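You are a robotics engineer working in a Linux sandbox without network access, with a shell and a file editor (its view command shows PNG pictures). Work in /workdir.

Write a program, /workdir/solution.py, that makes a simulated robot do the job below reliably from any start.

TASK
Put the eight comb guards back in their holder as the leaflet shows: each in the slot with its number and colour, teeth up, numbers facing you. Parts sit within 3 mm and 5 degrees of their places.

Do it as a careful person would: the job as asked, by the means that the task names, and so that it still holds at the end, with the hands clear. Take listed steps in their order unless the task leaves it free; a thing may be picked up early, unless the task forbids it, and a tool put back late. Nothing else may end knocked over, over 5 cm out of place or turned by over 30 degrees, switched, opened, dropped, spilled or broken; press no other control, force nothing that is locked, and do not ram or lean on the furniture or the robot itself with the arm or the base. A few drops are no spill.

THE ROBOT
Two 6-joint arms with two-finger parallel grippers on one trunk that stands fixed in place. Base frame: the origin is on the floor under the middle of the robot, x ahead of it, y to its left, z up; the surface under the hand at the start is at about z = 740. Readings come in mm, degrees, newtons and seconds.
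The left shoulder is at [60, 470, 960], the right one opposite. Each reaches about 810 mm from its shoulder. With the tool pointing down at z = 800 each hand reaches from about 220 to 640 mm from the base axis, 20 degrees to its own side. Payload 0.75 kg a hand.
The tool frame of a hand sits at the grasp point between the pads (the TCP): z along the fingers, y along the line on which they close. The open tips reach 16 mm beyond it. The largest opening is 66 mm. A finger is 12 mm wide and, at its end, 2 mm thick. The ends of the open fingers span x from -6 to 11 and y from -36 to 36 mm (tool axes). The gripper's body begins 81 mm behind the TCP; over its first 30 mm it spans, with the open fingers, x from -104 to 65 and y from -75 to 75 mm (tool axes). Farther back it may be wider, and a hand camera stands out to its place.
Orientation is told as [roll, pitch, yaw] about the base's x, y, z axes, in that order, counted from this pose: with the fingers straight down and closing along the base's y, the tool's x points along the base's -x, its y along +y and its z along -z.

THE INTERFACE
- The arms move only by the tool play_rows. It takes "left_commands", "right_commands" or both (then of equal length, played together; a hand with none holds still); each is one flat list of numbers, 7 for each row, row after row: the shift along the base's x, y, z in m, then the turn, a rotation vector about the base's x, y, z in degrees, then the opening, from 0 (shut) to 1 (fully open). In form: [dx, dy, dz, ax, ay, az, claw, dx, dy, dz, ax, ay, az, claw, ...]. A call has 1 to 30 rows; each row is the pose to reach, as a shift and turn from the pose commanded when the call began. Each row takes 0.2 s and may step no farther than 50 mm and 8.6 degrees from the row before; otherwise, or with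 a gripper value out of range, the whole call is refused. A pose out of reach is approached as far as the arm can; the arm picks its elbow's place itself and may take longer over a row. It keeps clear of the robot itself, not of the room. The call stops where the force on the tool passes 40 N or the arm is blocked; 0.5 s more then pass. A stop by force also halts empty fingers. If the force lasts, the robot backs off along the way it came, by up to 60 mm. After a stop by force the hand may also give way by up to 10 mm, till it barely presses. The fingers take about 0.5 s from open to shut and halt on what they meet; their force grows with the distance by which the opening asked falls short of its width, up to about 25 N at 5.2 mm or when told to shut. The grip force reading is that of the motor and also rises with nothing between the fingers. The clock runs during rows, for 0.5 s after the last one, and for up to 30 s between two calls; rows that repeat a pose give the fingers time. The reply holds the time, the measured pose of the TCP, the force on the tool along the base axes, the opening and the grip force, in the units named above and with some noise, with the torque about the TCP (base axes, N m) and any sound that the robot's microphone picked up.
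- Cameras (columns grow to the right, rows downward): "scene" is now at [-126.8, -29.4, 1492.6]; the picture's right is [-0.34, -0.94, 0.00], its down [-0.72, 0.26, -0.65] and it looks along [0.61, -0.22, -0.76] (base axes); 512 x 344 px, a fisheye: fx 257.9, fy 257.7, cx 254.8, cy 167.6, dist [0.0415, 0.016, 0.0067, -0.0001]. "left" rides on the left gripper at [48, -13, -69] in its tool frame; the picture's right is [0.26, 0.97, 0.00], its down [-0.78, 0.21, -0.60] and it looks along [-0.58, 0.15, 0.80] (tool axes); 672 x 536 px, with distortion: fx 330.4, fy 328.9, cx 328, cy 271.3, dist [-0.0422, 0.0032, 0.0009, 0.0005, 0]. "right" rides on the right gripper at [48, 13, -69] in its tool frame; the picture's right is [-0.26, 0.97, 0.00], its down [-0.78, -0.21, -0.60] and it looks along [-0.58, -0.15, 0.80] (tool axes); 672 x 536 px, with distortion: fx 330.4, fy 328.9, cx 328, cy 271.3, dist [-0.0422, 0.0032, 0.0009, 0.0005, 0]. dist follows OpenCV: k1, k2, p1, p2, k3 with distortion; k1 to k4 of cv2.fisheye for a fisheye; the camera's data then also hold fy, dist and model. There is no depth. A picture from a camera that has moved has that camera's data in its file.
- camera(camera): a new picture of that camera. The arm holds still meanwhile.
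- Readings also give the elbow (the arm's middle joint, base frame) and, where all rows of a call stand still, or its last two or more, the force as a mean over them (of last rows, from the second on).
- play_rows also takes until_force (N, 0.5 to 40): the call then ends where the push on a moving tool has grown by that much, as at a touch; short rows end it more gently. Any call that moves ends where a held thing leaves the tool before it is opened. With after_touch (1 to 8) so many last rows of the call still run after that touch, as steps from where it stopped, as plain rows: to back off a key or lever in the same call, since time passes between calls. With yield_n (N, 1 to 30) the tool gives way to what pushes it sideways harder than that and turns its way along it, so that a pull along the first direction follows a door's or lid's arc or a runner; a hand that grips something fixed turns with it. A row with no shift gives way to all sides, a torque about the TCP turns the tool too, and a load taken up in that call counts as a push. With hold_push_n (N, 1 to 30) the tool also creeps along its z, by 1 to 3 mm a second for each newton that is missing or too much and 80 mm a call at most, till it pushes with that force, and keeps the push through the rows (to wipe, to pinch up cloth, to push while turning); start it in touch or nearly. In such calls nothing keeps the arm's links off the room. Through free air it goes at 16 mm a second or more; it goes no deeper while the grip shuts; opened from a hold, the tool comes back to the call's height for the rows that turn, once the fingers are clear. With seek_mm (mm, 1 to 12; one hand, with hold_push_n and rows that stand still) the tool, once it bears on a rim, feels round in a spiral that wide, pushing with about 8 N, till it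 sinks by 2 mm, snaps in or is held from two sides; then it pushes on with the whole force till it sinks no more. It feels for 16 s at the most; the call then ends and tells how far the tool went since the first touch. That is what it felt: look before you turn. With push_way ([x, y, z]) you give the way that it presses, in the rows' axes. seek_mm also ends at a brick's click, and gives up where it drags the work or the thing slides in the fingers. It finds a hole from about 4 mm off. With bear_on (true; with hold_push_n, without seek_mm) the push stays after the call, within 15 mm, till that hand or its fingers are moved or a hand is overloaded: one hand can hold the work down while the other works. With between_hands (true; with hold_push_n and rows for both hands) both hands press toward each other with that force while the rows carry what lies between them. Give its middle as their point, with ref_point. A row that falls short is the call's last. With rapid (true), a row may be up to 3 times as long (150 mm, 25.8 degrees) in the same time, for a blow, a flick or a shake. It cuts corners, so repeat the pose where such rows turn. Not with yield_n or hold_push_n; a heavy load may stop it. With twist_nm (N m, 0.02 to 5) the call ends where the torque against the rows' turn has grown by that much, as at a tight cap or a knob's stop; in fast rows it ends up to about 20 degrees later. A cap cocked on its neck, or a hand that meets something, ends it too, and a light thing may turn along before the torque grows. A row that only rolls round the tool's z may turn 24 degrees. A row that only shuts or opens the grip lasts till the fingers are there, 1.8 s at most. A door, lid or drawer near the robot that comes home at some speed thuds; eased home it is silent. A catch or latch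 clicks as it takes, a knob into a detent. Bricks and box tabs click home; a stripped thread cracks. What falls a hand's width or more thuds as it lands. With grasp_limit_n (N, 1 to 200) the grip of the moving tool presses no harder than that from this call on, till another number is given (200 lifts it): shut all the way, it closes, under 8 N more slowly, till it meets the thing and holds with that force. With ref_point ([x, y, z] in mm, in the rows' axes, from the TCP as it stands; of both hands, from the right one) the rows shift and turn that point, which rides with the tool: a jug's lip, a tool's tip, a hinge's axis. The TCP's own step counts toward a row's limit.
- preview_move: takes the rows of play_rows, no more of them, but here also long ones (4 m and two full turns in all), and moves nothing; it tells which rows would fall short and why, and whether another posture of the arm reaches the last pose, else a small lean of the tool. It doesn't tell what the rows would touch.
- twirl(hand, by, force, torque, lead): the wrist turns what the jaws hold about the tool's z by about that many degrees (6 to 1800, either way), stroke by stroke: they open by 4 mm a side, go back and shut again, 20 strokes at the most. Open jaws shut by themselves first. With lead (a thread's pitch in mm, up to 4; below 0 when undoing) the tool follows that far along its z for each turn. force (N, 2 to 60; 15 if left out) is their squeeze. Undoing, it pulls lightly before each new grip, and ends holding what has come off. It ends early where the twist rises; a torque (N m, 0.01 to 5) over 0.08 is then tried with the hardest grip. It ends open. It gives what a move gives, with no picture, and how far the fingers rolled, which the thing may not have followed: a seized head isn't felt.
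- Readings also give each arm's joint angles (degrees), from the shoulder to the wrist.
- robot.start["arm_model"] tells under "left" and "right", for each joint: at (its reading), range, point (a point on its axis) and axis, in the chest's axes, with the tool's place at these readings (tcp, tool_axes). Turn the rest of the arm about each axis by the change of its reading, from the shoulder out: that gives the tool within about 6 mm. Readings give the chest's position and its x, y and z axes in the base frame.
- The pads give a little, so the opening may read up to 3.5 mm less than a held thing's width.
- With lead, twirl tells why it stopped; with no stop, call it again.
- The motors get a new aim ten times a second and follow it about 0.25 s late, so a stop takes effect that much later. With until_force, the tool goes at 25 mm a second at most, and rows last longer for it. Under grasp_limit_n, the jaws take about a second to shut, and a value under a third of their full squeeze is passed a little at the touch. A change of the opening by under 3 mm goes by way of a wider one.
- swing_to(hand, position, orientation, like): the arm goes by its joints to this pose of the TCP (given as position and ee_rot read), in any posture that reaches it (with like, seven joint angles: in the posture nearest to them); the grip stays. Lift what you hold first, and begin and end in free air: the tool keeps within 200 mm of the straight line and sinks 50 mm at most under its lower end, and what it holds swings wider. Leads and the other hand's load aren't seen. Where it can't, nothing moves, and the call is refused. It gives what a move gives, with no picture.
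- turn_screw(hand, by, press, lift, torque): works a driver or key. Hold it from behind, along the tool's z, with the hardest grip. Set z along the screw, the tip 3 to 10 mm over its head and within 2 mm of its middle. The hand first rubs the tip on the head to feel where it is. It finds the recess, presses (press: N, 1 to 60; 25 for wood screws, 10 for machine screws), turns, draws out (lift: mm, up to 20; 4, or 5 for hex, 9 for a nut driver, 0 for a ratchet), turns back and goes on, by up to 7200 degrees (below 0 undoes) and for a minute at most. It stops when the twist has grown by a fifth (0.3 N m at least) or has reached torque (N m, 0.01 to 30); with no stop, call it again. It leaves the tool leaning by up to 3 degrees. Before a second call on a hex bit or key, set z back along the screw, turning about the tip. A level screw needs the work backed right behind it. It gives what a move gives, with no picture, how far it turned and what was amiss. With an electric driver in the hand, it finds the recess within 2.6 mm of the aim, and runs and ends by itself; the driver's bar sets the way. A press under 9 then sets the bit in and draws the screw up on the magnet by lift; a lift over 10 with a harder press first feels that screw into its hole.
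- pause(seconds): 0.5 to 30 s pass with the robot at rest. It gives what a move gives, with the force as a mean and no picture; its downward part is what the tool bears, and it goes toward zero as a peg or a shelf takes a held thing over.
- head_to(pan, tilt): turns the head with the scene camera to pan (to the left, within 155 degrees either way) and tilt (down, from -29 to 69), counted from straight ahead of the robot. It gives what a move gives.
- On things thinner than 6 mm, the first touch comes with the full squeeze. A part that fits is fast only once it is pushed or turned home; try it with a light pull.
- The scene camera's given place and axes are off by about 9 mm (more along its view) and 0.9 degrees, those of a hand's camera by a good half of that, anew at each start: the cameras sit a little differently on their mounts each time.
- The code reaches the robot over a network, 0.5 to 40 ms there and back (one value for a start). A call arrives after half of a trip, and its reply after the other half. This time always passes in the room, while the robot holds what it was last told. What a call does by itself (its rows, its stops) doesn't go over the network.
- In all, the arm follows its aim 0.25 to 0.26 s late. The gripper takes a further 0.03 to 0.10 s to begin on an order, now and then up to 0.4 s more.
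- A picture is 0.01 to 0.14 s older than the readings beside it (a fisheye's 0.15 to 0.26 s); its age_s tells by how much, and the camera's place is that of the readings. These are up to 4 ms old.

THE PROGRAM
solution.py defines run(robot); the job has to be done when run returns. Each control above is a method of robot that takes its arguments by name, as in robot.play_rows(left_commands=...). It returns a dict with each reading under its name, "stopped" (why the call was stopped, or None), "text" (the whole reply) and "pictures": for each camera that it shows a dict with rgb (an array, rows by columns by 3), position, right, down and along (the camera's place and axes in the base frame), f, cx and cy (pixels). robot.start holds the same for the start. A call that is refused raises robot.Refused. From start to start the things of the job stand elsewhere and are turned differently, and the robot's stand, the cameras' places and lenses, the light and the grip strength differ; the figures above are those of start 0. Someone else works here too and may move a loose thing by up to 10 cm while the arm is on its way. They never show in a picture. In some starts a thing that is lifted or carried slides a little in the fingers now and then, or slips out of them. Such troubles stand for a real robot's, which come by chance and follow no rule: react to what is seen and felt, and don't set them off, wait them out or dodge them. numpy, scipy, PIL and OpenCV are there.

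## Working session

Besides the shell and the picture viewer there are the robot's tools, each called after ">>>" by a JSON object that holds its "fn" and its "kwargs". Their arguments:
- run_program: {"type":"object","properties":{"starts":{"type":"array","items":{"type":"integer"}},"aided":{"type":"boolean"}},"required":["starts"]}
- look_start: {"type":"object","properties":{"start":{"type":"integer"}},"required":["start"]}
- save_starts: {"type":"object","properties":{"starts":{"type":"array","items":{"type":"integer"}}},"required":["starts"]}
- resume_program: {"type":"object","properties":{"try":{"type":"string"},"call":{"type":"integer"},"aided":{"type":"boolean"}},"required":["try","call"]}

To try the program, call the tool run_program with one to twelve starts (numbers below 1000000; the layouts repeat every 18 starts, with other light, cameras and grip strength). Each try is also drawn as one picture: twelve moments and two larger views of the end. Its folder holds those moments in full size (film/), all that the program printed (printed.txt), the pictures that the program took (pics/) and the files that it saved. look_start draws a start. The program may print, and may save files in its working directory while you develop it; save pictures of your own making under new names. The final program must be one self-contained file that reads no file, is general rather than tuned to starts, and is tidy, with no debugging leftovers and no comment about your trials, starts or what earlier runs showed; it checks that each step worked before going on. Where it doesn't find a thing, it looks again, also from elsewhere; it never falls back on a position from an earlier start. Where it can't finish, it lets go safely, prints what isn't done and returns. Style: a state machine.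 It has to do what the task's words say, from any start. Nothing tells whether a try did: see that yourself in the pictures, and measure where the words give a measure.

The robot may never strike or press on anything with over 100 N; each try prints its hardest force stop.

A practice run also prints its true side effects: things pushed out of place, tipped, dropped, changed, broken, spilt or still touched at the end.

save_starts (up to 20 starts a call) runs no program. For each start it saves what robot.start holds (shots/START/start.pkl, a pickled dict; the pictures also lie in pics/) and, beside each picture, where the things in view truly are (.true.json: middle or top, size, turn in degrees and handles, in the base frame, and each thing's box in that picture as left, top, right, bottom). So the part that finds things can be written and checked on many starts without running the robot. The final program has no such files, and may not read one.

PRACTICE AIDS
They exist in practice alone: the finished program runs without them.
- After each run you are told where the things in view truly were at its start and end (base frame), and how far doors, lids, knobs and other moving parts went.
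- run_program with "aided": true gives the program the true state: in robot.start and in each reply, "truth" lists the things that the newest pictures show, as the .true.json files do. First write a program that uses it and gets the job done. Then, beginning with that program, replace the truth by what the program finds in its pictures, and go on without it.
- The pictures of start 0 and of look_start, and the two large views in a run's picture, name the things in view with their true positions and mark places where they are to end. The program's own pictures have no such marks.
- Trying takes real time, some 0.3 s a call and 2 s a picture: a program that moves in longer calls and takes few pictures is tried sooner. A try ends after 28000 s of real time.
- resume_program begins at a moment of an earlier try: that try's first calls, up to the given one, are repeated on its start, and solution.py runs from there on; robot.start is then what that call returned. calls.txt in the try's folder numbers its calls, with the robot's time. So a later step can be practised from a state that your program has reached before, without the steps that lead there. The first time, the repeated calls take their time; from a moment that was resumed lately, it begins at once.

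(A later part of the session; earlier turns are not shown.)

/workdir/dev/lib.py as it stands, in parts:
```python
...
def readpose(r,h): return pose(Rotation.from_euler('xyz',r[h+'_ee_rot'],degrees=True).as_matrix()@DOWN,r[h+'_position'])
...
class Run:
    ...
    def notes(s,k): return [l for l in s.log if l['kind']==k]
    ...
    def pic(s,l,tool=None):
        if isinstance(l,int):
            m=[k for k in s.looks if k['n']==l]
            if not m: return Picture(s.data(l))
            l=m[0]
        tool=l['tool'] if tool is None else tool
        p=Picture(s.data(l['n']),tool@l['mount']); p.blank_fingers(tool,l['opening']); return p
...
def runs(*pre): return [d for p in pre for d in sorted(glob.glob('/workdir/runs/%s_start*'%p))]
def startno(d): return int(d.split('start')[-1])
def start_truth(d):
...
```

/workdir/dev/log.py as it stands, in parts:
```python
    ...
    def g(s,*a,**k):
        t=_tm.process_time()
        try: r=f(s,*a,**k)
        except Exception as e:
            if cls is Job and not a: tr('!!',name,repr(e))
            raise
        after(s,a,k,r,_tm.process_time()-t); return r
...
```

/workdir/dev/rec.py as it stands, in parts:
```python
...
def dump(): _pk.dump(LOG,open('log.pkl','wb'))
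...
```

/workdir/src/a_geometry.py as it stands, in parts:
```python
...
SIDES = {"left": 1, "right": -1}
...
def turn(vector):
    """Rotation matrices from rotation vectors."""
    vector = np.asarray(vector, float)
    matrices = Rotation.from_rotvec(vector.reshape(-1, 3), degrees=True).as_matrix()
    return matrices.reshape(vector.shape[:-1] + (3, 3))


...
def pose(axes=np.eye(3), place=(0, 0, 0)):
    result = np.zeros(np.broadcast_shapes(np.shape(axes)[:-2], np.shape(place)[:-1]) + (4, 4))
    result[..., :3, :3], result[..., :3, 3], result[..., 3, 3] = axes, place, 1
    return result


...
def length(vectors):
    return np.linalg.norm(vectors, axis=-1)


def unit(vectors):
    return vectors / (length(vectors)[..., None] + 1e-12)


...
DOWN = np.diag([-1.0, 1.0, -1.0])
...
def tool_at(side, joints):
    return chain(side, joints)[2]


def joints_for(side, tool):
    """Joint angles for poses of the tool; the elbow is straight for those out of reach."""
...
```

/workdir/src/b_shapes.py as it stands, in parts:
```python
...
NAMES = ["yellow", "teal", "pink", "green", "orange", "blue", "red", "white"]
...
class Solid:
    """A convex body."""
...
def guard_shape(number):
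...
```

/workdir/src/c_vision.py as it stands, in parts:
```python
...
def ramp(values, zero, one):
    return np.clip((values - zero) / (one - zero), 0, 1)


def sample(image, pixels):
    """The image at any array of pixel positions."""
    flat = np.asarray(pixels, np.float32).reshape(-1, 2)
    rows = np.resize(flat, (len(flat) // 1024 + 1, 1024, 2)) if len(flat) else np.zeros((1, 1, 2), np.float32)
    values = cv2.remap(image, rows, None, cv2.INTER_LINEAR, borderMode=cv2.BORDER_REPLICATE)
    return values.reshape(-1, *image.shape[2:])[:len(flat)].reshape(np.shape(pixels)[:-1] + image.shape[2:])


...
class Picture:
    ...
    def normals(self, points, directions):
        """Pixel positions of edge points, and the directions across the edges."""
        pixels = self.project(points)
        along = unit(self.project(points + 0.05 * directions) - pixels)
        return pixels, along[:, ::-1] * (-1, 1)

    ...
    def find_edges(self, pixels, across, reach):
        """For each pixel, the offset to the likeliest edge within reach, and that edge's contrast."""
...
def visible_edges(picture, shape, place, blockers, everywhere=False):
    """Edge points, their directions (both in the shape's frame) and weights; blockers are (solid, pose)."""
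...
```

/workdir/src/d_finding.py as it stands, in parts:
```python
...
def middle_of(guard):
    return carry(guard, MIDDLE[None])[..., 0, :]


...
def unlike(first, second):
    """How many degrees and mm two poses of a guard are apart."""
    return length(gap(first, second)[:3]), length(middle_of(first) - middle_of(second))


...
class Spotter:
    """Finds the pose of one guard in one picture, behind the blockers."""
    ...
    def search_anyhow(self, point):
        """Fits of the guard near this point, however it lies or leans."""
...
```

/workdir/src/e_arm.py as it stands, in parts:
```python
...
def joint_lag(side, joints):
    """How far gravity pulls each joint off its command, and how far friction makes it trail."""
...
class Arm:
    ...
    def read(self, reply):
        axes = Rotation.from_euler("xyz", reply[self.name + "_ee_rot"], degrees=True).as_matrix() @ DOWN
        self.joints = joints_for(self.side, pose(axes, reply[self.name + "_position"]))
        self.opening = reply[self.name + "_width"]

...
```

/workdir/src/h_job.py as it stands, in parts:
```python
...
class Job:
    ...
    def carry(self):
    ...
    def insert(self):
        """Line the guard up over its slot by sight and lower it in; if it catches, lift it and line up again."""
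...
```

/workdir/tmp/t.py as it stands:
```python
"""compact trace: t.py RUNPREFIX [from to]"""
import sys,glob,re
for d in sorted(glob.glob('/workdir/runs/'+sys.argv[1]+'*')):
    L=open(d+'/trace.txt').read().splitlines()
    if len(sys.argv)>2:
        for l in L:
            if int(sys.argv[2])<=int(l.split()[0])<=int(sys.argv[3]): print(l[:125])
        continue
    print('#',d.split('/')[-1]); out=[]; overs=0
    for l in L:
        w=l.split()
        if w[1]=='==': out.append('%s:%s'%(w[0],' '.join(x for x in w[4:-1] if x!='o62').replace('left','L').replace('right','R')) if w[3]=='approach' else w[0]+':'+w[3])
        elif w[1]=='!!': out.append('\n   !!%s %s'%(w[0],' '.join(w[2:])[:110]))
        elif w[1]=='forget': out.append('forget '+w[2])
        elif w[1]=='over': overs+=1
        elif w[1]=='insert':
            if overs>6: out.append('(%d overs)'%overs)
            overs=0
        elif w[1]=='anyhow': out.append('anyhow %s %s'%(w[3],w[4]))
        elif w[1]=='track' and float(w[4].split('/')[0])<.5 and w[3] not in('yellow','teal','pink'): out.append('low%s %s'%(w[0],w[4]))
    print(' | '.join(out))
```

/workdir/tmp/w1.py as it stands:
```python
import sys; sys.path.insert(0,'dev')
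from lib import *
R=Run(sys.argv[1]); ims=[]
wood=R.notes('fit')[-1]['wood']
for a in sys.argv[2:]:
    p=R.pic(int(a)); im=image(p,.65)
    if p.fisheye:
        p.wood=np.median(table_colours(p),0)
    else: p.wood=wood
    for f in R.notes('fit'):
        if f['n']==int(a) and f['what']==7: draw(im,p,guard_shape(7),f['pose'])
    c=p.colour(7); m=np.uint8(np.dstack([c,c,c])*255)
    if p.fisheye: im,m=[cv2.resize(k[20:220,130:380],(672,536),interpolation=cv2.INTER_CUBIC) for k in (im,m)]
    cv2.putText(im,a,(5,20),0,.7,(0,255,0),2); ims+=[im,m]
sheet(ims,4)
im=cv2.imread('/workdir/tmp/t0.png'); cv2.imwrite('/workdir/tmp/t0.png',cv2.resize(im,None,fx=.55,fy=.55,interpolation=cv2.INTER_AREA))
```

```bash
cd /workdir && export OMP_NUM_THREADS=1 OPENBLAS_NUM_THREADS=1 && cat > tmp/m2.py <<'E'
import sys; sys.path.insert(0,'dev')
from lib import *
def measures(p,n,place,blockers=()):
    shape=guard_shape(n); points,directions,weights=visible_edges(p,shape,place,blockers)
    if len(points)<12: return None
    pixels,across=p.normals(carry(place,points),directions@place[:3,:3].T)
    off,con=p.find_edges(pixels,across,2); found=pixels+off[:,None]*across
    met=weights*np.clip((con-3)/15,0,1)*np.exp(-.5*(off/.5)**2)
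    doubled=np.c_[across[:,0]**2-across[:,1]**2,2*across.prod(1)]
    ag=(unit(sample(p.grain,found))*doubled).sum(1)
    W=weights.sum(); foot=weights>1
    return dict(A=met.sum()/W,B=(met*ramp(ag,.6,.9)).sum()/W,C=(met*ramp(ag,.85,.97)).sum()/W,seen=W,dist=length(middle_of(place)-p.camera[:3,3]),
      F=(met*ramp(ag,.6,.9))[foot].sum()/max(weights[foot].sum(),1),fseen=weights[foot].sum())
out=[]
for d in runs('016','019','020')[int(sys.argv[1])::2]:
    R=Run(d); T=start_truth(d); F=R.notes('fit'); good=[f for f in F if 'expected' in f and f['share']>.6]
    for k,f in enumerate(F):
        if 'expected' in f and k%4: continue
        n=f['what']; right=any(u[0]<10 and u[1]<22 for u in [unlike(f['pose'],g) for g in [T[n]]+[g['pose'] for g in good if g['what']==n]])
        p=R.pic(f['n']); p.wood=f['wood']; m=measures(p,n,f['pose'],[(Solid(c),q) for c,q in f.get('blockers',())])
        if m: out.append(dict(m,kind='track' if 'expected' in f else 'search',right=right,run=startno(d),n=f['n'],what=n))
    for l in open(d+'/trace.txt'):
        w=l.split()
        if w[1]=='anyhow' and float(w[4])>.5:
            p=R.pic(int(w[2])); p.wood=F[-1]['wood']; f=Spotter(p,7,[]).search_anyhow(np.array(w[5:8],float))[0]
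            m=measures(p,7,f.pose)
            if m: out.append(dict(m,kind='anyhow',right=False,run=startno(d),n=int(w[2]),what=7,pose=f.pose))
pickle.dump(out,open('tmp/m2_%s.pkl'%sys.argv[1],'wb'))
E
(python3 tmp/m2.py 0 & python3 tmp/m2.py 1; wait); cat > tmp/m3.py <<'E'
import sys; sys.path.insert(0,'dev')
from lib import *
D=sum([pickle.load(open('tmp/m2_%d.pkl'%k,'rb')) for k in (0,1)],[])
for kind,right in (('search',True),('track',True),('search',False),('track',False),('anyhow',False)):
    S=[d for d in D if d['kind']==kind and d['right']==right]; print(kind,right,len(S))
    for m in 'ABCF': print('   ',m,np.percentile([d[m] for d in S],[0,2,10,50,90,98,100]))
for d in sorted([d for d in D if not d['right'] and d['kind']!='track'],key=lambda d:-d['C'])[:12]: print(d['kind'],d['run'],d['n'],NAMES[d['what']],*['%s %.2f'%(m,d[m]) for m in 'ABCF'],'seen %d dist %d'%(d['seen'],d['dist']))
E
python3 tmp/m3.py
```

```text
search True 222
    A [0.24 0.47 0.54 0.68 0.78 0.81 0.88]
    B [0.2  0.39 0.45 0.59 0.7  0.75 0.83]
    C [0.17 0.31 0.38 0.52 0.64 0.69 0.79]
    F [0.   0.11 0.27 0.49 0.68 0.81 0.88]
track True 586
    A [0.3  0.49 0.62 0.74 0.81 0.85 0.9 ]
    B [0.27 0.44 0.55 0.68 0.75 0.8  0.85]
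    C [0.2  0.37 0.5  0.63 0.71 0.76 0.81]
    F [0.   0.23 0.46 0.7  0.89 0.94 0.98]
search False 162
    A [0.05 0.07 0.12 0.28 0.48 0.58 0.68]
    B [0.01 0.05 0.08 0.22 0.41 0.53 0.64]
    C [0.   0.02 0.06 0.18 0.37 0.46 0.59]
    F [0.   0.   0.02 0.22 0.47 0.56 0.62]
track False 58
    A [0.19 0.2  0.26 0.38 0.52 0.59 0.6 ]
    B [0.16 0.17 0.22 0.31 0.47 0.55 0.55]
    C [0.13 0.13 0.17 0.27 0.43 0.5  0.51]
    F [0.07 0.08 0.14 0.43 0.62 0.68 0.78]
anyhow False 17
    A [0.49 0.53 0.64 0.71 0.78 0.8  0.8 ]
    B [0.45 0.5  0.61 0.7  0.75 0.77 0.78]
    C [0.4  0.46 0.59 0.7  0.74 0.76 0.77]
    F [0.   0.   0.01 0.09 0.35 0.45 0.49]
anyhow 37 116 white A 0.80 B 0.78 C 0.77 F 0.06 seen 399 dist 241
anyhow 44 252 white A 0.77 B 0.75 C 0.74 F 0.07 seen 425 dist 218
anyhow 40 321 white A 0.79 B 0.75 C 0.73 F 0.09 seen 423 dist 261
anyhow 44 95 white A 0.76 B 0.74 C 0.73 F 0.02 seen 413 dist 213
anyhow 40 476 white A 0.76 B 0.74 C 0.73 F 0.04 seen 425 dist 258
anyhow 40 267 white A 0.78 B 0.74 C 0.73 F 0.09 seen 418 dist 225
anyhow 44 126 white A 0.75 B 0.74 C 0.72 F 0.05 seen 424 dist 227
anyhow 40 433 white A 0.75 B 0.73 C 0.72 F 0.03 seen 424 dist 243
anyhow 47 149 white A 0.71 B 0.70 C 0.70 F 0.01 seen 420 dist 197
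anyhow 40 399 white A 0.71 B 0.69 C 0.69 F 0.29 seen 338 dist 251
anyhow 37 84 white A 0.70 B 0.67 C 0.66 F 0.37 seen 330 dist 229
anyhow 40 212 white A 0.69 B 0.65 C 0.64 F 0.34 seen 329 dist 226
```

```bash
cd /workdir && export OMP_NUM_THREADS=1 OPENBLAS_NUM_THREADS=1 && cp tmp/m2_0.pkl tmp/m2a_0.pkl && cp tmp/m2_1.pkl tmp/m2a_1.pkl && python3 - <<'E'
s=open('tmp/m2.py').read()
s=s.replace("    W=weights.sum(); foot=weights>1\n","""    W=weights.sum(); foot=weights>1
    d2=((pixels[:,None]-pixels)**2).sum(2); w=1/np.exp(-d2/(2*1.5**2)).sum(1); w2=1/np.exp(-d2/(2*2.5**2)).sum(1)
    ex=dict(D=(met*w).sum()/(weights*w).sum(),E=(met*w*ramp(ag,.6,.9)).sum()/(weights*w).sum(),G=(met*w2*ramp(ag,.6,.9)).sum()/(weights*w2).sum(),seen2=(weights*w).sum())
""").replace("return dict(A=","return dict(ex,A=")
a=s.index("    for l in open(d+'/trace.txt')"); b=s.index("pickle.dump(out")
s=s[:a]+"""    for o in pickle.load(open('tmp/m2a_%s.pkl'%sys.argv[1],'rb')):
        if o['kind']=='anyhow' and o['run']==startno(d): out.append(dict(o,**measures(R.pic(o['n']),7,o['pose'])))
"""+s[b:]
open('tmp/m2.py','w').write(s)
s=open('tmp/m3.py').read().replace("'ABCF'","'ADEG'").replace("-d['C']","-d['E']").replace("d['seen']","d['seen2']")
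s+="""
print(np.percentile([d['seen2'] for d in D if d['right']],[0,2,10,50,90]))
"""
open('tmp/m3.py','w').write(s)
E
(python3 tmp/m2.py 0 & python3 tmp/m2.py 1; wait); python3 tmp/m3.py
```

```text
search True 222
    A [0.24 0.47 0.54 0.68 0.78 0.81 0.88]
    D [0.23 0.51 0.59 0.71 0.81 0.86 0.91]
    E [0.2  0.41 0.52 0.66 0.76 0.81 0.86]
    G [0.18 0.39 0.5  0.65 0.76 0.81 0.85]
track True 586
    A [0.3  0.49 0.62 0.74 0.81 0.85 0.9 ]
    D [0.28 0.5  0.63 0.74 0.82 0.86 0.91]
    E [0.23 0.47 0.57 0.69 0.77 0.82 0.88]
    G [0.22 0.44 0.57 0.69 0.77 0.82 0.9 ]
search False 162
    A [0.05 0.07 0.12 0.28 0.48 0.58 0.68]
    D [0.02 0.03 0.06 0.22 0.51 0.61 0.66]
    E [0.01 0.02 0.04 0.18 0.44 0.54 0.58]
    G [0.01 0.02 0.04 0.19 0.45 0.55 0.58]
track False 58
    A [0.19 0.2  0.26 0.38 0.52 0.59 0.6 ]
    D [0.17 0.19 0.26 0.36 0.52 0.59 0.64]
    E [0.13 0.16 0.22 0.3  0.48 0.55 0.59]
    G [0.13 0.16 0.22 0.3  0.48 0.56 0.61]
anyhow False 17
    A [0.49 0.53 0.64 0.71 0.78 0.8  0.8 ]
    D [0.17 0.18 0.22 0.31 0.42 0.44 0.45]
    E [0.15 0.16 0.17 0.22 0.34 0.38 0.39]
    G [0.15 0.15 0.16 0.23 0.34 0.39 0.4 ]
search 45 59 red A 0.50 D 0.66 E 0.58 G 0.57 seen 254 dist 183
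search 49 61 red A 0.53 D 0.65 E 0.57 G 0.58 seen 276 dist 191
search 40 62 teal A 0.61 D 0.62 E 0.57 G 0.56 seen 309 dist 249
search 45 63 white A 0.48 D 0.58 E 0.54 G 0.58 seen 404 dist 175
search 43 59 pink A 0.65 D 0.62 E 0.53 G 0.53 seen 268 dist 196
search 46 59 red A 0.47 D 0.55 E 0.51 G 0.52 seen 268 dist 184
search 53 60 red A 0.51 D 0.57 E 0.50 G 0.50 seen 266 dist 180
search 37 61 red A 0.56 D 0.60 E 0.49 G 0.48 seen 379 dist 190
search 46 65 white A 0.54 D 0.57 E 0.48 G 0.48 seen 359 dist 238
search 50 62 white A 0.41 D 0.51 E 0.47 G 0.49 seen 296 dist 180
search 38 61 white A 0.43 D 0.54 E 0.47 G 0.48 seen 270 dist 192
search 41 61 red A 0.50 D 0.54 E 0.47 G 0.46 seen 271 dist 189
[ 62.53 177.14 240.41 368.67 502.41]
```

```bash
cd /workdir && export OMP_NUM_THREADS=1 OPENBLAS_NUM_THREADS=1 && python3 tmp/t.py 020_start47 55 152 | grep white | cut -c1-75 | awk 'NR<8 || NR%5==0'; python3 tmp/t.py 020_start44 55 95 | grep white | cut -c1-75;  python3 - <<'E'
import sys; sys.path.insert(0,'dev')
from lib import *
for d in ('020_start47','020_start44'):
    R=Run(d); print([n for n,c in R.calls.items() if c['kind']=='camera' and c['args']['camera']=='scene'][:3])
E
```

```text
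 63    fits_at 63 white 0.05 lead 0.00 388.1 337.6 761.7 up 0.0 1.0 -0.0 3.
 67    fits_at 67 white 0.00 lead -0.09 439.3 -339.5 750.5 up -1.0 -0.0 0.2
 67    fits_at 67 white 0.00 lead -0.20 473.3 -342.9 759.6 up 0.0 -0.0 1.0 
 78    fits_at 78 white 0.29 lead 0.02 366.8 21.1 760.5 up -0.0 1.0 0.0 3.8
 85    fits_at 85 white 0.00 lead -0.12 395.0 153.1 760.8 up -0.0 -1.0 0.0 
 97    fits_at 97 white 0.10 lead 0.01 346.7 -303.9 763.6 up 0.0 -1.0 -0.0 
 99    fits_at 99 white 0.00 lead -0.13 408.3 -371.7 763.0 up -0.0 -1.0 0.0
102    anyhow 99 white 0.27 376.9 -317.4 799.8 0.6 -0.6 -0.5 18s
121    fits_at 121 white 0.06 lead 0.01 300.0 440.7 760.9 up -0.0 -1.0 0.0 
137    fits_at 137 white 0.00 lead -0.07 233.5 423.2 753.3 up -1.0 0.0 0.2 
143    fits_at 143 white 0.00 lead -0.16 371.7 370.6 760.9 up 0.0 -1.0 -0.0
 77    fits_at 77 white 0.27 lead 0.00 735.1 -141.1 761.4 up 0.0 1.0 -0.0 3
 79    fits_at 79 white 0.00 lead -0.28 347.8 -497.7 759.0 up -0.0 -0.0 1.0
 81    fits_at 81 white 0.00 lead -0.10 299.8 1.3 762.3 up -0.0 1.0 0.0 3.6
 81    fits_at 81 white 0.07 lead 0.02 289.5 42.6 761.5 up -0.0 -1.0 0.0 3.
 89    fits_at 89 white 0.08 lead 0.03 388.5 -94.9 762.1 up 0.0 -1.0 -0.0 4
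 91    fits_at 91 white 0.23 lead 0.00 726.3 -142.7 759.9 up 0.0 -1.0 -0.0 
 93    fits_at 93 white 0.30 lead 0.02 699.9 -166.2 753.6 up 0.0 -1.0 -0.0 
 95    fits_at 95 white 0.39 lead 0.03 739.0 -121.3 761.1 up 0.0 -1.0 0.0 3
 95    anyhow 95 white 0.62 702.0 -128.0 747.0 -0.5 0.9 0.2 18s
[5, 61, 168]
[5, 75, 119]
```

```bash
cd /workdir && export OMP_NUM_THREADS=1 OPENBLAS_NUM_THREADS=1 && python3 tmp/w1.py 020_start47 61 121 && cp tmp/t0.png tmp/t1.png && python3 tmp/w1.py 020_start44 75 89 && python3 -c "
import cv2,numpy as np
cv2.imwrite('tmp/t0.png',np.vstack([cv2.imread('tmp/t1.png'),cv2.imread('tmp/t0.png')]))"
```

```text
(no output)
```

View /workdir/tmp/t0.png

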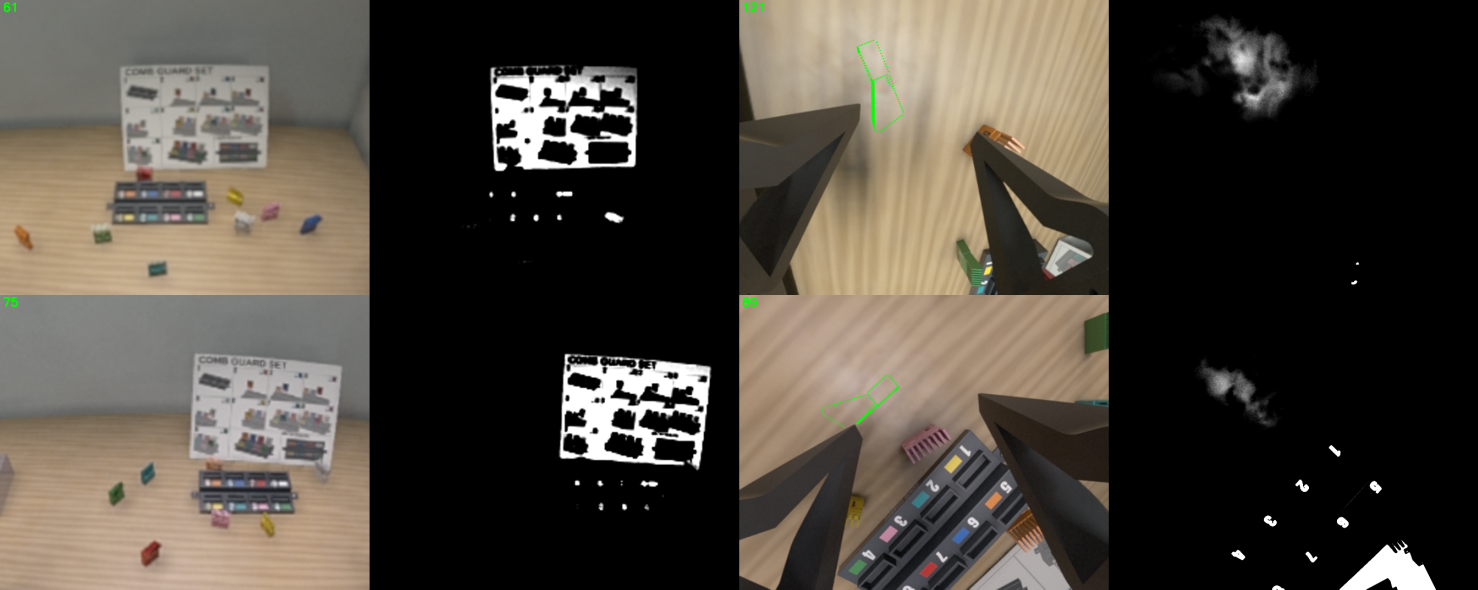

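```bash
cd /workdir && python3 tmp/t.py 020_start45 345 392 | grep -E "over|insert|carry" | cut -c1-80; echo; python3 tmp/t.py 020_start47 343 378 | grep -E "over|insert|carry" | cut -c1-80; echo;  python3 tmp/t.py 020_start45 148 178 | grep -E "over|insert|carry" | cut -c1-80
```

```text
346 carry -> insert 0s teal left W38@37u o62 >SLOT [0.3]
348   over (16.0, 0) 0.2 -0.1 -0.2 1.2 0.2 -1.9 False q 56.8 52.8
350   over (16.0, 0) -0.2 0.2 0.0 -0.8 0.1 -2.1 False q 56.5 53.1
352   over (16.0, 0) -0.1 0.0 0.3 0.9 -1.0 3.3 False q 56.5 52.2
354   over (16.0, 0) -0.0 -0.0 -0.1 0.3 -0.1 0.9 False q 56.4 52.9
356   over (7.0, 0) -0.0 0.4 -0.1 -0.3 0.2 3.3 False q 57.0 53.2
359   over (16.0, 0.6) 0.1 -0.6 0.0 0.0 -0.4 0.6 False q 56.5 53.0
361   over (7.0, 0.6) -0.2 0.3 0.1 1.0 -0.9 3.2 False q 57.5 52.3
364   over (16.0, -0.6) -0.1 -0.7 0.1 0.5 -0.3 -0.7 False q 56.5 53.5
366   over (16.0, -0.6) 0.1 0.1 0.1 -0.5 -0.3 -3.6 False q 57.0 52.6
368   over (16.0, -0.6) -0.1 -0.1 0.2 -0.2 -0.8 -1.1 False q 56.7 52.6
370   over (7.0, -0.6) -0.3 0.9 -0.1 0.2 -0.0 3.6 False q 57.0 52.9
373   over (16.0, 1.2) -0.0 -1.2 0.3 1.4 -0.1 0.1 False q 56.7 52.9
375   over (16.0, 1.2) -0.5 -0.2 0.2 1.4 -1.6 2.5 False q 56.7 52.1
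377   over (16.0, 1.2) 0.1 -0.1 -0.2 -0.2 -1.1 2.1 False q 56.7 52.0
379   over (16.0, 1.2) 0.0 -0.0 -0.1 0.8 -0.7 2.3 False q 56.7 52.0
381   over (7.0, 1.2) -0.1 0.8 -0.2 -0.9 0.5 -3.1 False q 57.6 53.3
384   over (16.0, -1.2) 0.3 -1.0 -0.2 0.3 0.3 -1.1 False q 56.3 53.9
386   over (7.0, -1.2) -0.1 0.5 -0.0 1.5 0.3 1.1 False q 57.2 53.2
388   over (0, -0.0) -0.1 -0.0 0.1 0.5 0.2 0.4 False q 57.9 53.6
388 insert -> release 5s 
391 release -> overview 0s 

344 carry -> insert 0s white right W30@50u o62 >SLOT [0.5]
346   over (16.0, 0) 0.1 -0.0 -0.0 -0.4 -0.1 0.2 False q 59.4 37.2
348   over (16.0, 0) -0.0 0.1 -0.2 -0.2 -0.1 1.2 False q 59.7 36.2
350   over (7.0, 0) -0.3 0.5 -0.1 0.5 -0.6 -0.5 False q 60.8 36.3
352   over (0, 0) 0.2 -0.3 -0.1 1.0 0.7 6.6 False q 59.4 39.3
355   over (16.0, 0.6) -0.1 -0.5 -0.1 0.4 -1.2 -1.7 False q 59.1 38.2
357   over (16.0, 0.6) -0.1 0.2 -0.2 -1.5 -0.6 -0.9 False q 59.7 36.7
359   over (16.0, 0.6) -0.2 -0.0 -0.2 -0.0 -0.4 0.7 False q 59.9 36.1
361   over (7.0, 0.6) -0.2 0.6 -0.1 -0.2 -0.6 -3.9 False q 60.7 37.1
364   over (16.0, -0.6) 0.0 -0.7 -0.1 1.8 0.1 -0.3 False q 59.1 38.1
366   over (16.0, -0.6) -0.2 -0.0 0.0 0.6 -1.1 -1.5 False q 59.5 37.3
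368   over (16.0, -0.6) -0.0 -0.1 -0.3 0.4 -1.4 -0.5 False q 59.1 37.9
370   over (16.0, -0.6) -0.3 0.1 -0.1 -1.2 -1.3 -2.4 False q 59.2 38.0
372   over (7.0, -0.6) 0.1 0.3 -0.0 1.1 -0.6 -1.8 False q 59.7 38.7
374   over (0, -0.0) -0.0 0.0 0.0 0.6 0.0 0.1 False q 60.1 39.0
374 insert -> release 4s 
377 release -> overview 0s 

149 carry -> insert 0s blue right W54@37u o62 >SLOT [0.8]
151   over (16.0, 0) -0.2 0.0 -0.2 -0.7 -1.2 -4.3 False q 64.3 41.8
153   over (16.0, 0) 0.3 -0.1 0.1 -0.6 2.1 1.4 False q 63.9 41.4
155   over (16.0, 0) -0.4 0.0 -0.1 -0.5 -1.2 -1.5 False q 63.9 42.0
157   over (16.0, 0) -0.0 0.8 0.0 -2.1 -0.7 -1.1 False q 63.4 42.8
159   over (7.0, 0) 0.0 0.1 0.0 0.1 -0.2 1.0 False q 64.4 42.8
161   over (0, 0) 0.3 -0.0 -0.0 0.7 1.4 7.2 False q 64.8 42.3
164   over (16.0, 0.6) -0.3 -0.8 0.0 1.1 -0.4 -1.9 False q 64.1 42.5
166   over (16.0, 0.6) 0.1 0.1 -0.2 -0.5 -0.8 -1.7 False q 63.6 43.1
168   over (16.0, 0.6) -0.3 -0.0 0.1 -0.6 -1.5 -3.4 False q 63.7 43.0
170   over (16.0, 0.6) 0.2 -0.0 0.0 -0.3 0.7 0.5 False q 63.6 42.4
172   over (7.0, 0.6) 0.3 0.8 0.4 -1.0 1.8 1.8 False q 64.4 42.5
174   over (0, 0.0) 0.1 -0.1 -0.3 0.3 -0.0 0.9 False q 65.1 43.0
174 insert -> release 2s 
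177 release -> overview 0s 
```

```bash
cd /workdir && export OMP_NUM_THREADS=1 OPENBLAS_NUM_THREADS=1 && cat > tmp/f1.py <<'E'
import sys; sys.path.insert(0,'dev')
from lib import *
out=[]
for d in runs(*sys.argv[1:]):
    R=Run(d); cmd={}; q={}
    for n,c in R.calls.items():
        a,r=c['args'],c['r']
        if c['kind']=='swing_to':
            cmd[a['hand']]=pose(Rotation.from_euler('xyz',a['orientation'],degrees=True).as_matrix()@DOWN,a['position'])
        for h,s in SIDES.items():
            if h+'_position' not in r: continue
            now=joints_for(s,readpose(r,h))
            if c['kind']=='play_rows' and h+'_commands' in a and h in cmd:
                rows=np.array(a[h+'_commands']).reshape(-1,7); T=pose(turn(rows[:,3:6])@cmd[h][:3,:3],cmd[h][:3,3]+1000*rows[:,:3])
                Q=joints_for(s,T); start=joints_for(s,cmd[h]); cmd[h]=T[-1]
                out.append(dict(run=startno(d),n=n,side=s,before=q[h],start=start,Q=Q,after=now,claw=rows[:,6],w=r[h+'_width']))
            q[h]=now
pickle.dump(out,open('tmp/f1.pkl','wb')); print(len(out))
E
python3 tmp/f1.py 019 020; cat > tmp/f2.py <<'E'
import sys; sys.path.insert(0,'dev')
from lib import *
D=[d for d in pickle.load(open('tmp/f1.pkl','rb')) if len(d['Q'])>=4 and np.abs(d['Q'][-2]-d['Q'][-3]).max()<1e-3 and np.abs(d['Q'][-1]-d['Q'][-2]).max()>.05]
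for d in D:
    sag,drag=joint_lag(d['side'],d['after']); d['target']=d['Q'][-1]+sag; d['head']=np.sign((d['Q'][-2]-d['Q'][-1]).round(3)); d['err']=d['after']-d['target']; d['step']=d['target']-d['before']; d['drag']=drag
    d['mm']=tool_at(d['side'],d['after'])[:3,3]-tool_at(d['side'],d['target'])[:3,3]; d['dist']=length(tool_at(d['side'],d['before'])[:3,3]-tool_at(d['side'],d['target'])[:3,3])
A=lambda k:np.array([d[k] for d in D])
err,head,step,mm,dist,run,side=map(A,'err head step mm dist run side'.split())
if __name__=='__main__':
  for lo,hi in ((0,4),(4,12),(12,40),(40,1000)):
    m=(dist>=lo)&(dist<hi); print('dist',lo,hi,m.sum(),'rms mm',np.sqrt((mm[m]**2).mean(0)),'p95',np.percentile(np.abs(mm[m]),95,0),'rms q',np.sqrt((err[m]**2).mean(0)))
  for j in (0,1,2):
    print('joint',j)
    for lo,hi in ((0,.15),(.15,.4),(.4,1),(1,3),(3,200)):
        o=[]
        for s in (1,-1):
            m=(np.abs(step[:,j])>=lo)&(np.abs(step[:,j])<hi)&(head[:,j]==s); o.append('%+d: n%4d %5.2f ±%.2f'%(s,m.sum(),err[m,j].mean(),err[m,j].std()))
        print('  ',lo,hi,*o)
  for j in (1,2):
    print([ '%.2f/%.2f'%tuple(np.median(err[(run==r)&(side==s)&(head[:,j]==h)&(dist<60),j]) for h in (1,-1)) for r in sorted(set(run))[:8] for s in (1,-1)])
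E
python3 tmp/f2.py
```

```text
4822
dist 0 4 427 rms mm [0.66 0.73 1.96] p95 [1.25 1.44 3.38] rms q [0.05 0.17 0.32 0.19 0.22 0.24]
dist 4 12 500 rms mm [0.69 0.55 1.71] p95 [1.28 1.11 3.5 ] rms q [0.06 0.19 0.3  0.23 0.22 0.27]
dist 12 40 988 rms mm [0.78 0.74 1.54] p95 [1.59 1.49 3.08] rms q [0.08 0.18 0.24 0.18 0.18 0.23]
dist 40 1000 1421 rms mm [0.78 0.73 1.27] p95 [1.63 1.46 2.45] rms q [0.12 0.18 0.24 0.19 0.18 0.25]
joint 0
   0 0.15 +1: n 201  0.00 ±0.07 -1: n 233 -0.02 ±0.06
   0.15 0.4 +1: n 190 -0.01 ±0.06 -1: n 113 -0.01 ±0.08
   0.4 1 +1: n  89  0.01 ±0.08 -1: n 127 -0.01 ±0.08
   1 3 +1: n 256  0.00 ±0.08 -1: n 289 -0.00 ±0.09
   3 200 +1: n 676  0.00 ±0.08 -1: n 529  0.02 ±0.16
joint 1
   0 0.15 +1: n  82  0.08 ±0.17 -1: n  97 -0.02 ±0.12
   0.15 0.4 +1: n 129 -0.01 ±0.24 -1: n  95  0.01 ±0.21
   0.4 1 +1: n 385  0.02 ±0.18 -1: n  82  0.01 ±0.22
   1 3 +1: n 380  0.08 ±0.17 -1: n 243 -0.03 ±0.18
   3 200 +1: n1023  0.06 ±0.16 -1: n 746 -0.03 ±0.17
joint 2
   0 0.15 +1: n 140  0.09 ±0.22 -1: n 145 -0.08 ±0.21
   0.15 0.4 +1: n 223  0.04 ±0.22 -1: n 224 -0.05 ±0.26
   0.4 1 +1: n 279 -0.03 ±0.27 -1: n 237  0.00 ±0.32
   1 3 +1: n 216 -0.03 ±0.26 -1: n 239 -0.00 ±0.28
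   3 200 +1: n 734 -0.02 ±0.21 -1: n 826  0.01 ±0.29
['0.04/0.09', '0.03/0.12', '0.07/-0.07', '0.02/0.04', '0.04/0.06', '0.05/-0.04', '-0.01/0.07', '0.07/-0.19', '-0.06/0.03', '0.02/0.07', '0.02/0.08', '0.11/-0.14', '0.07/-0.11', '-0.02/0.05', '0.07/0.02', '0.03/-0.06']
['-0.01/0.03', '0.04/-0.03', '0.06/-0.07', '0.03/-0.03', '0.03/0.02', '-0.04/0.04', '-0.03/0.04', '-0.04/-0.03', '0.06/0.09', '-0.04/0.08', '0.01/-0.02', '0.04/-0.04', '-0.10/-0.04', '-0.09/0.01', '0.06/-0.08', '-0.05/0.06']
```

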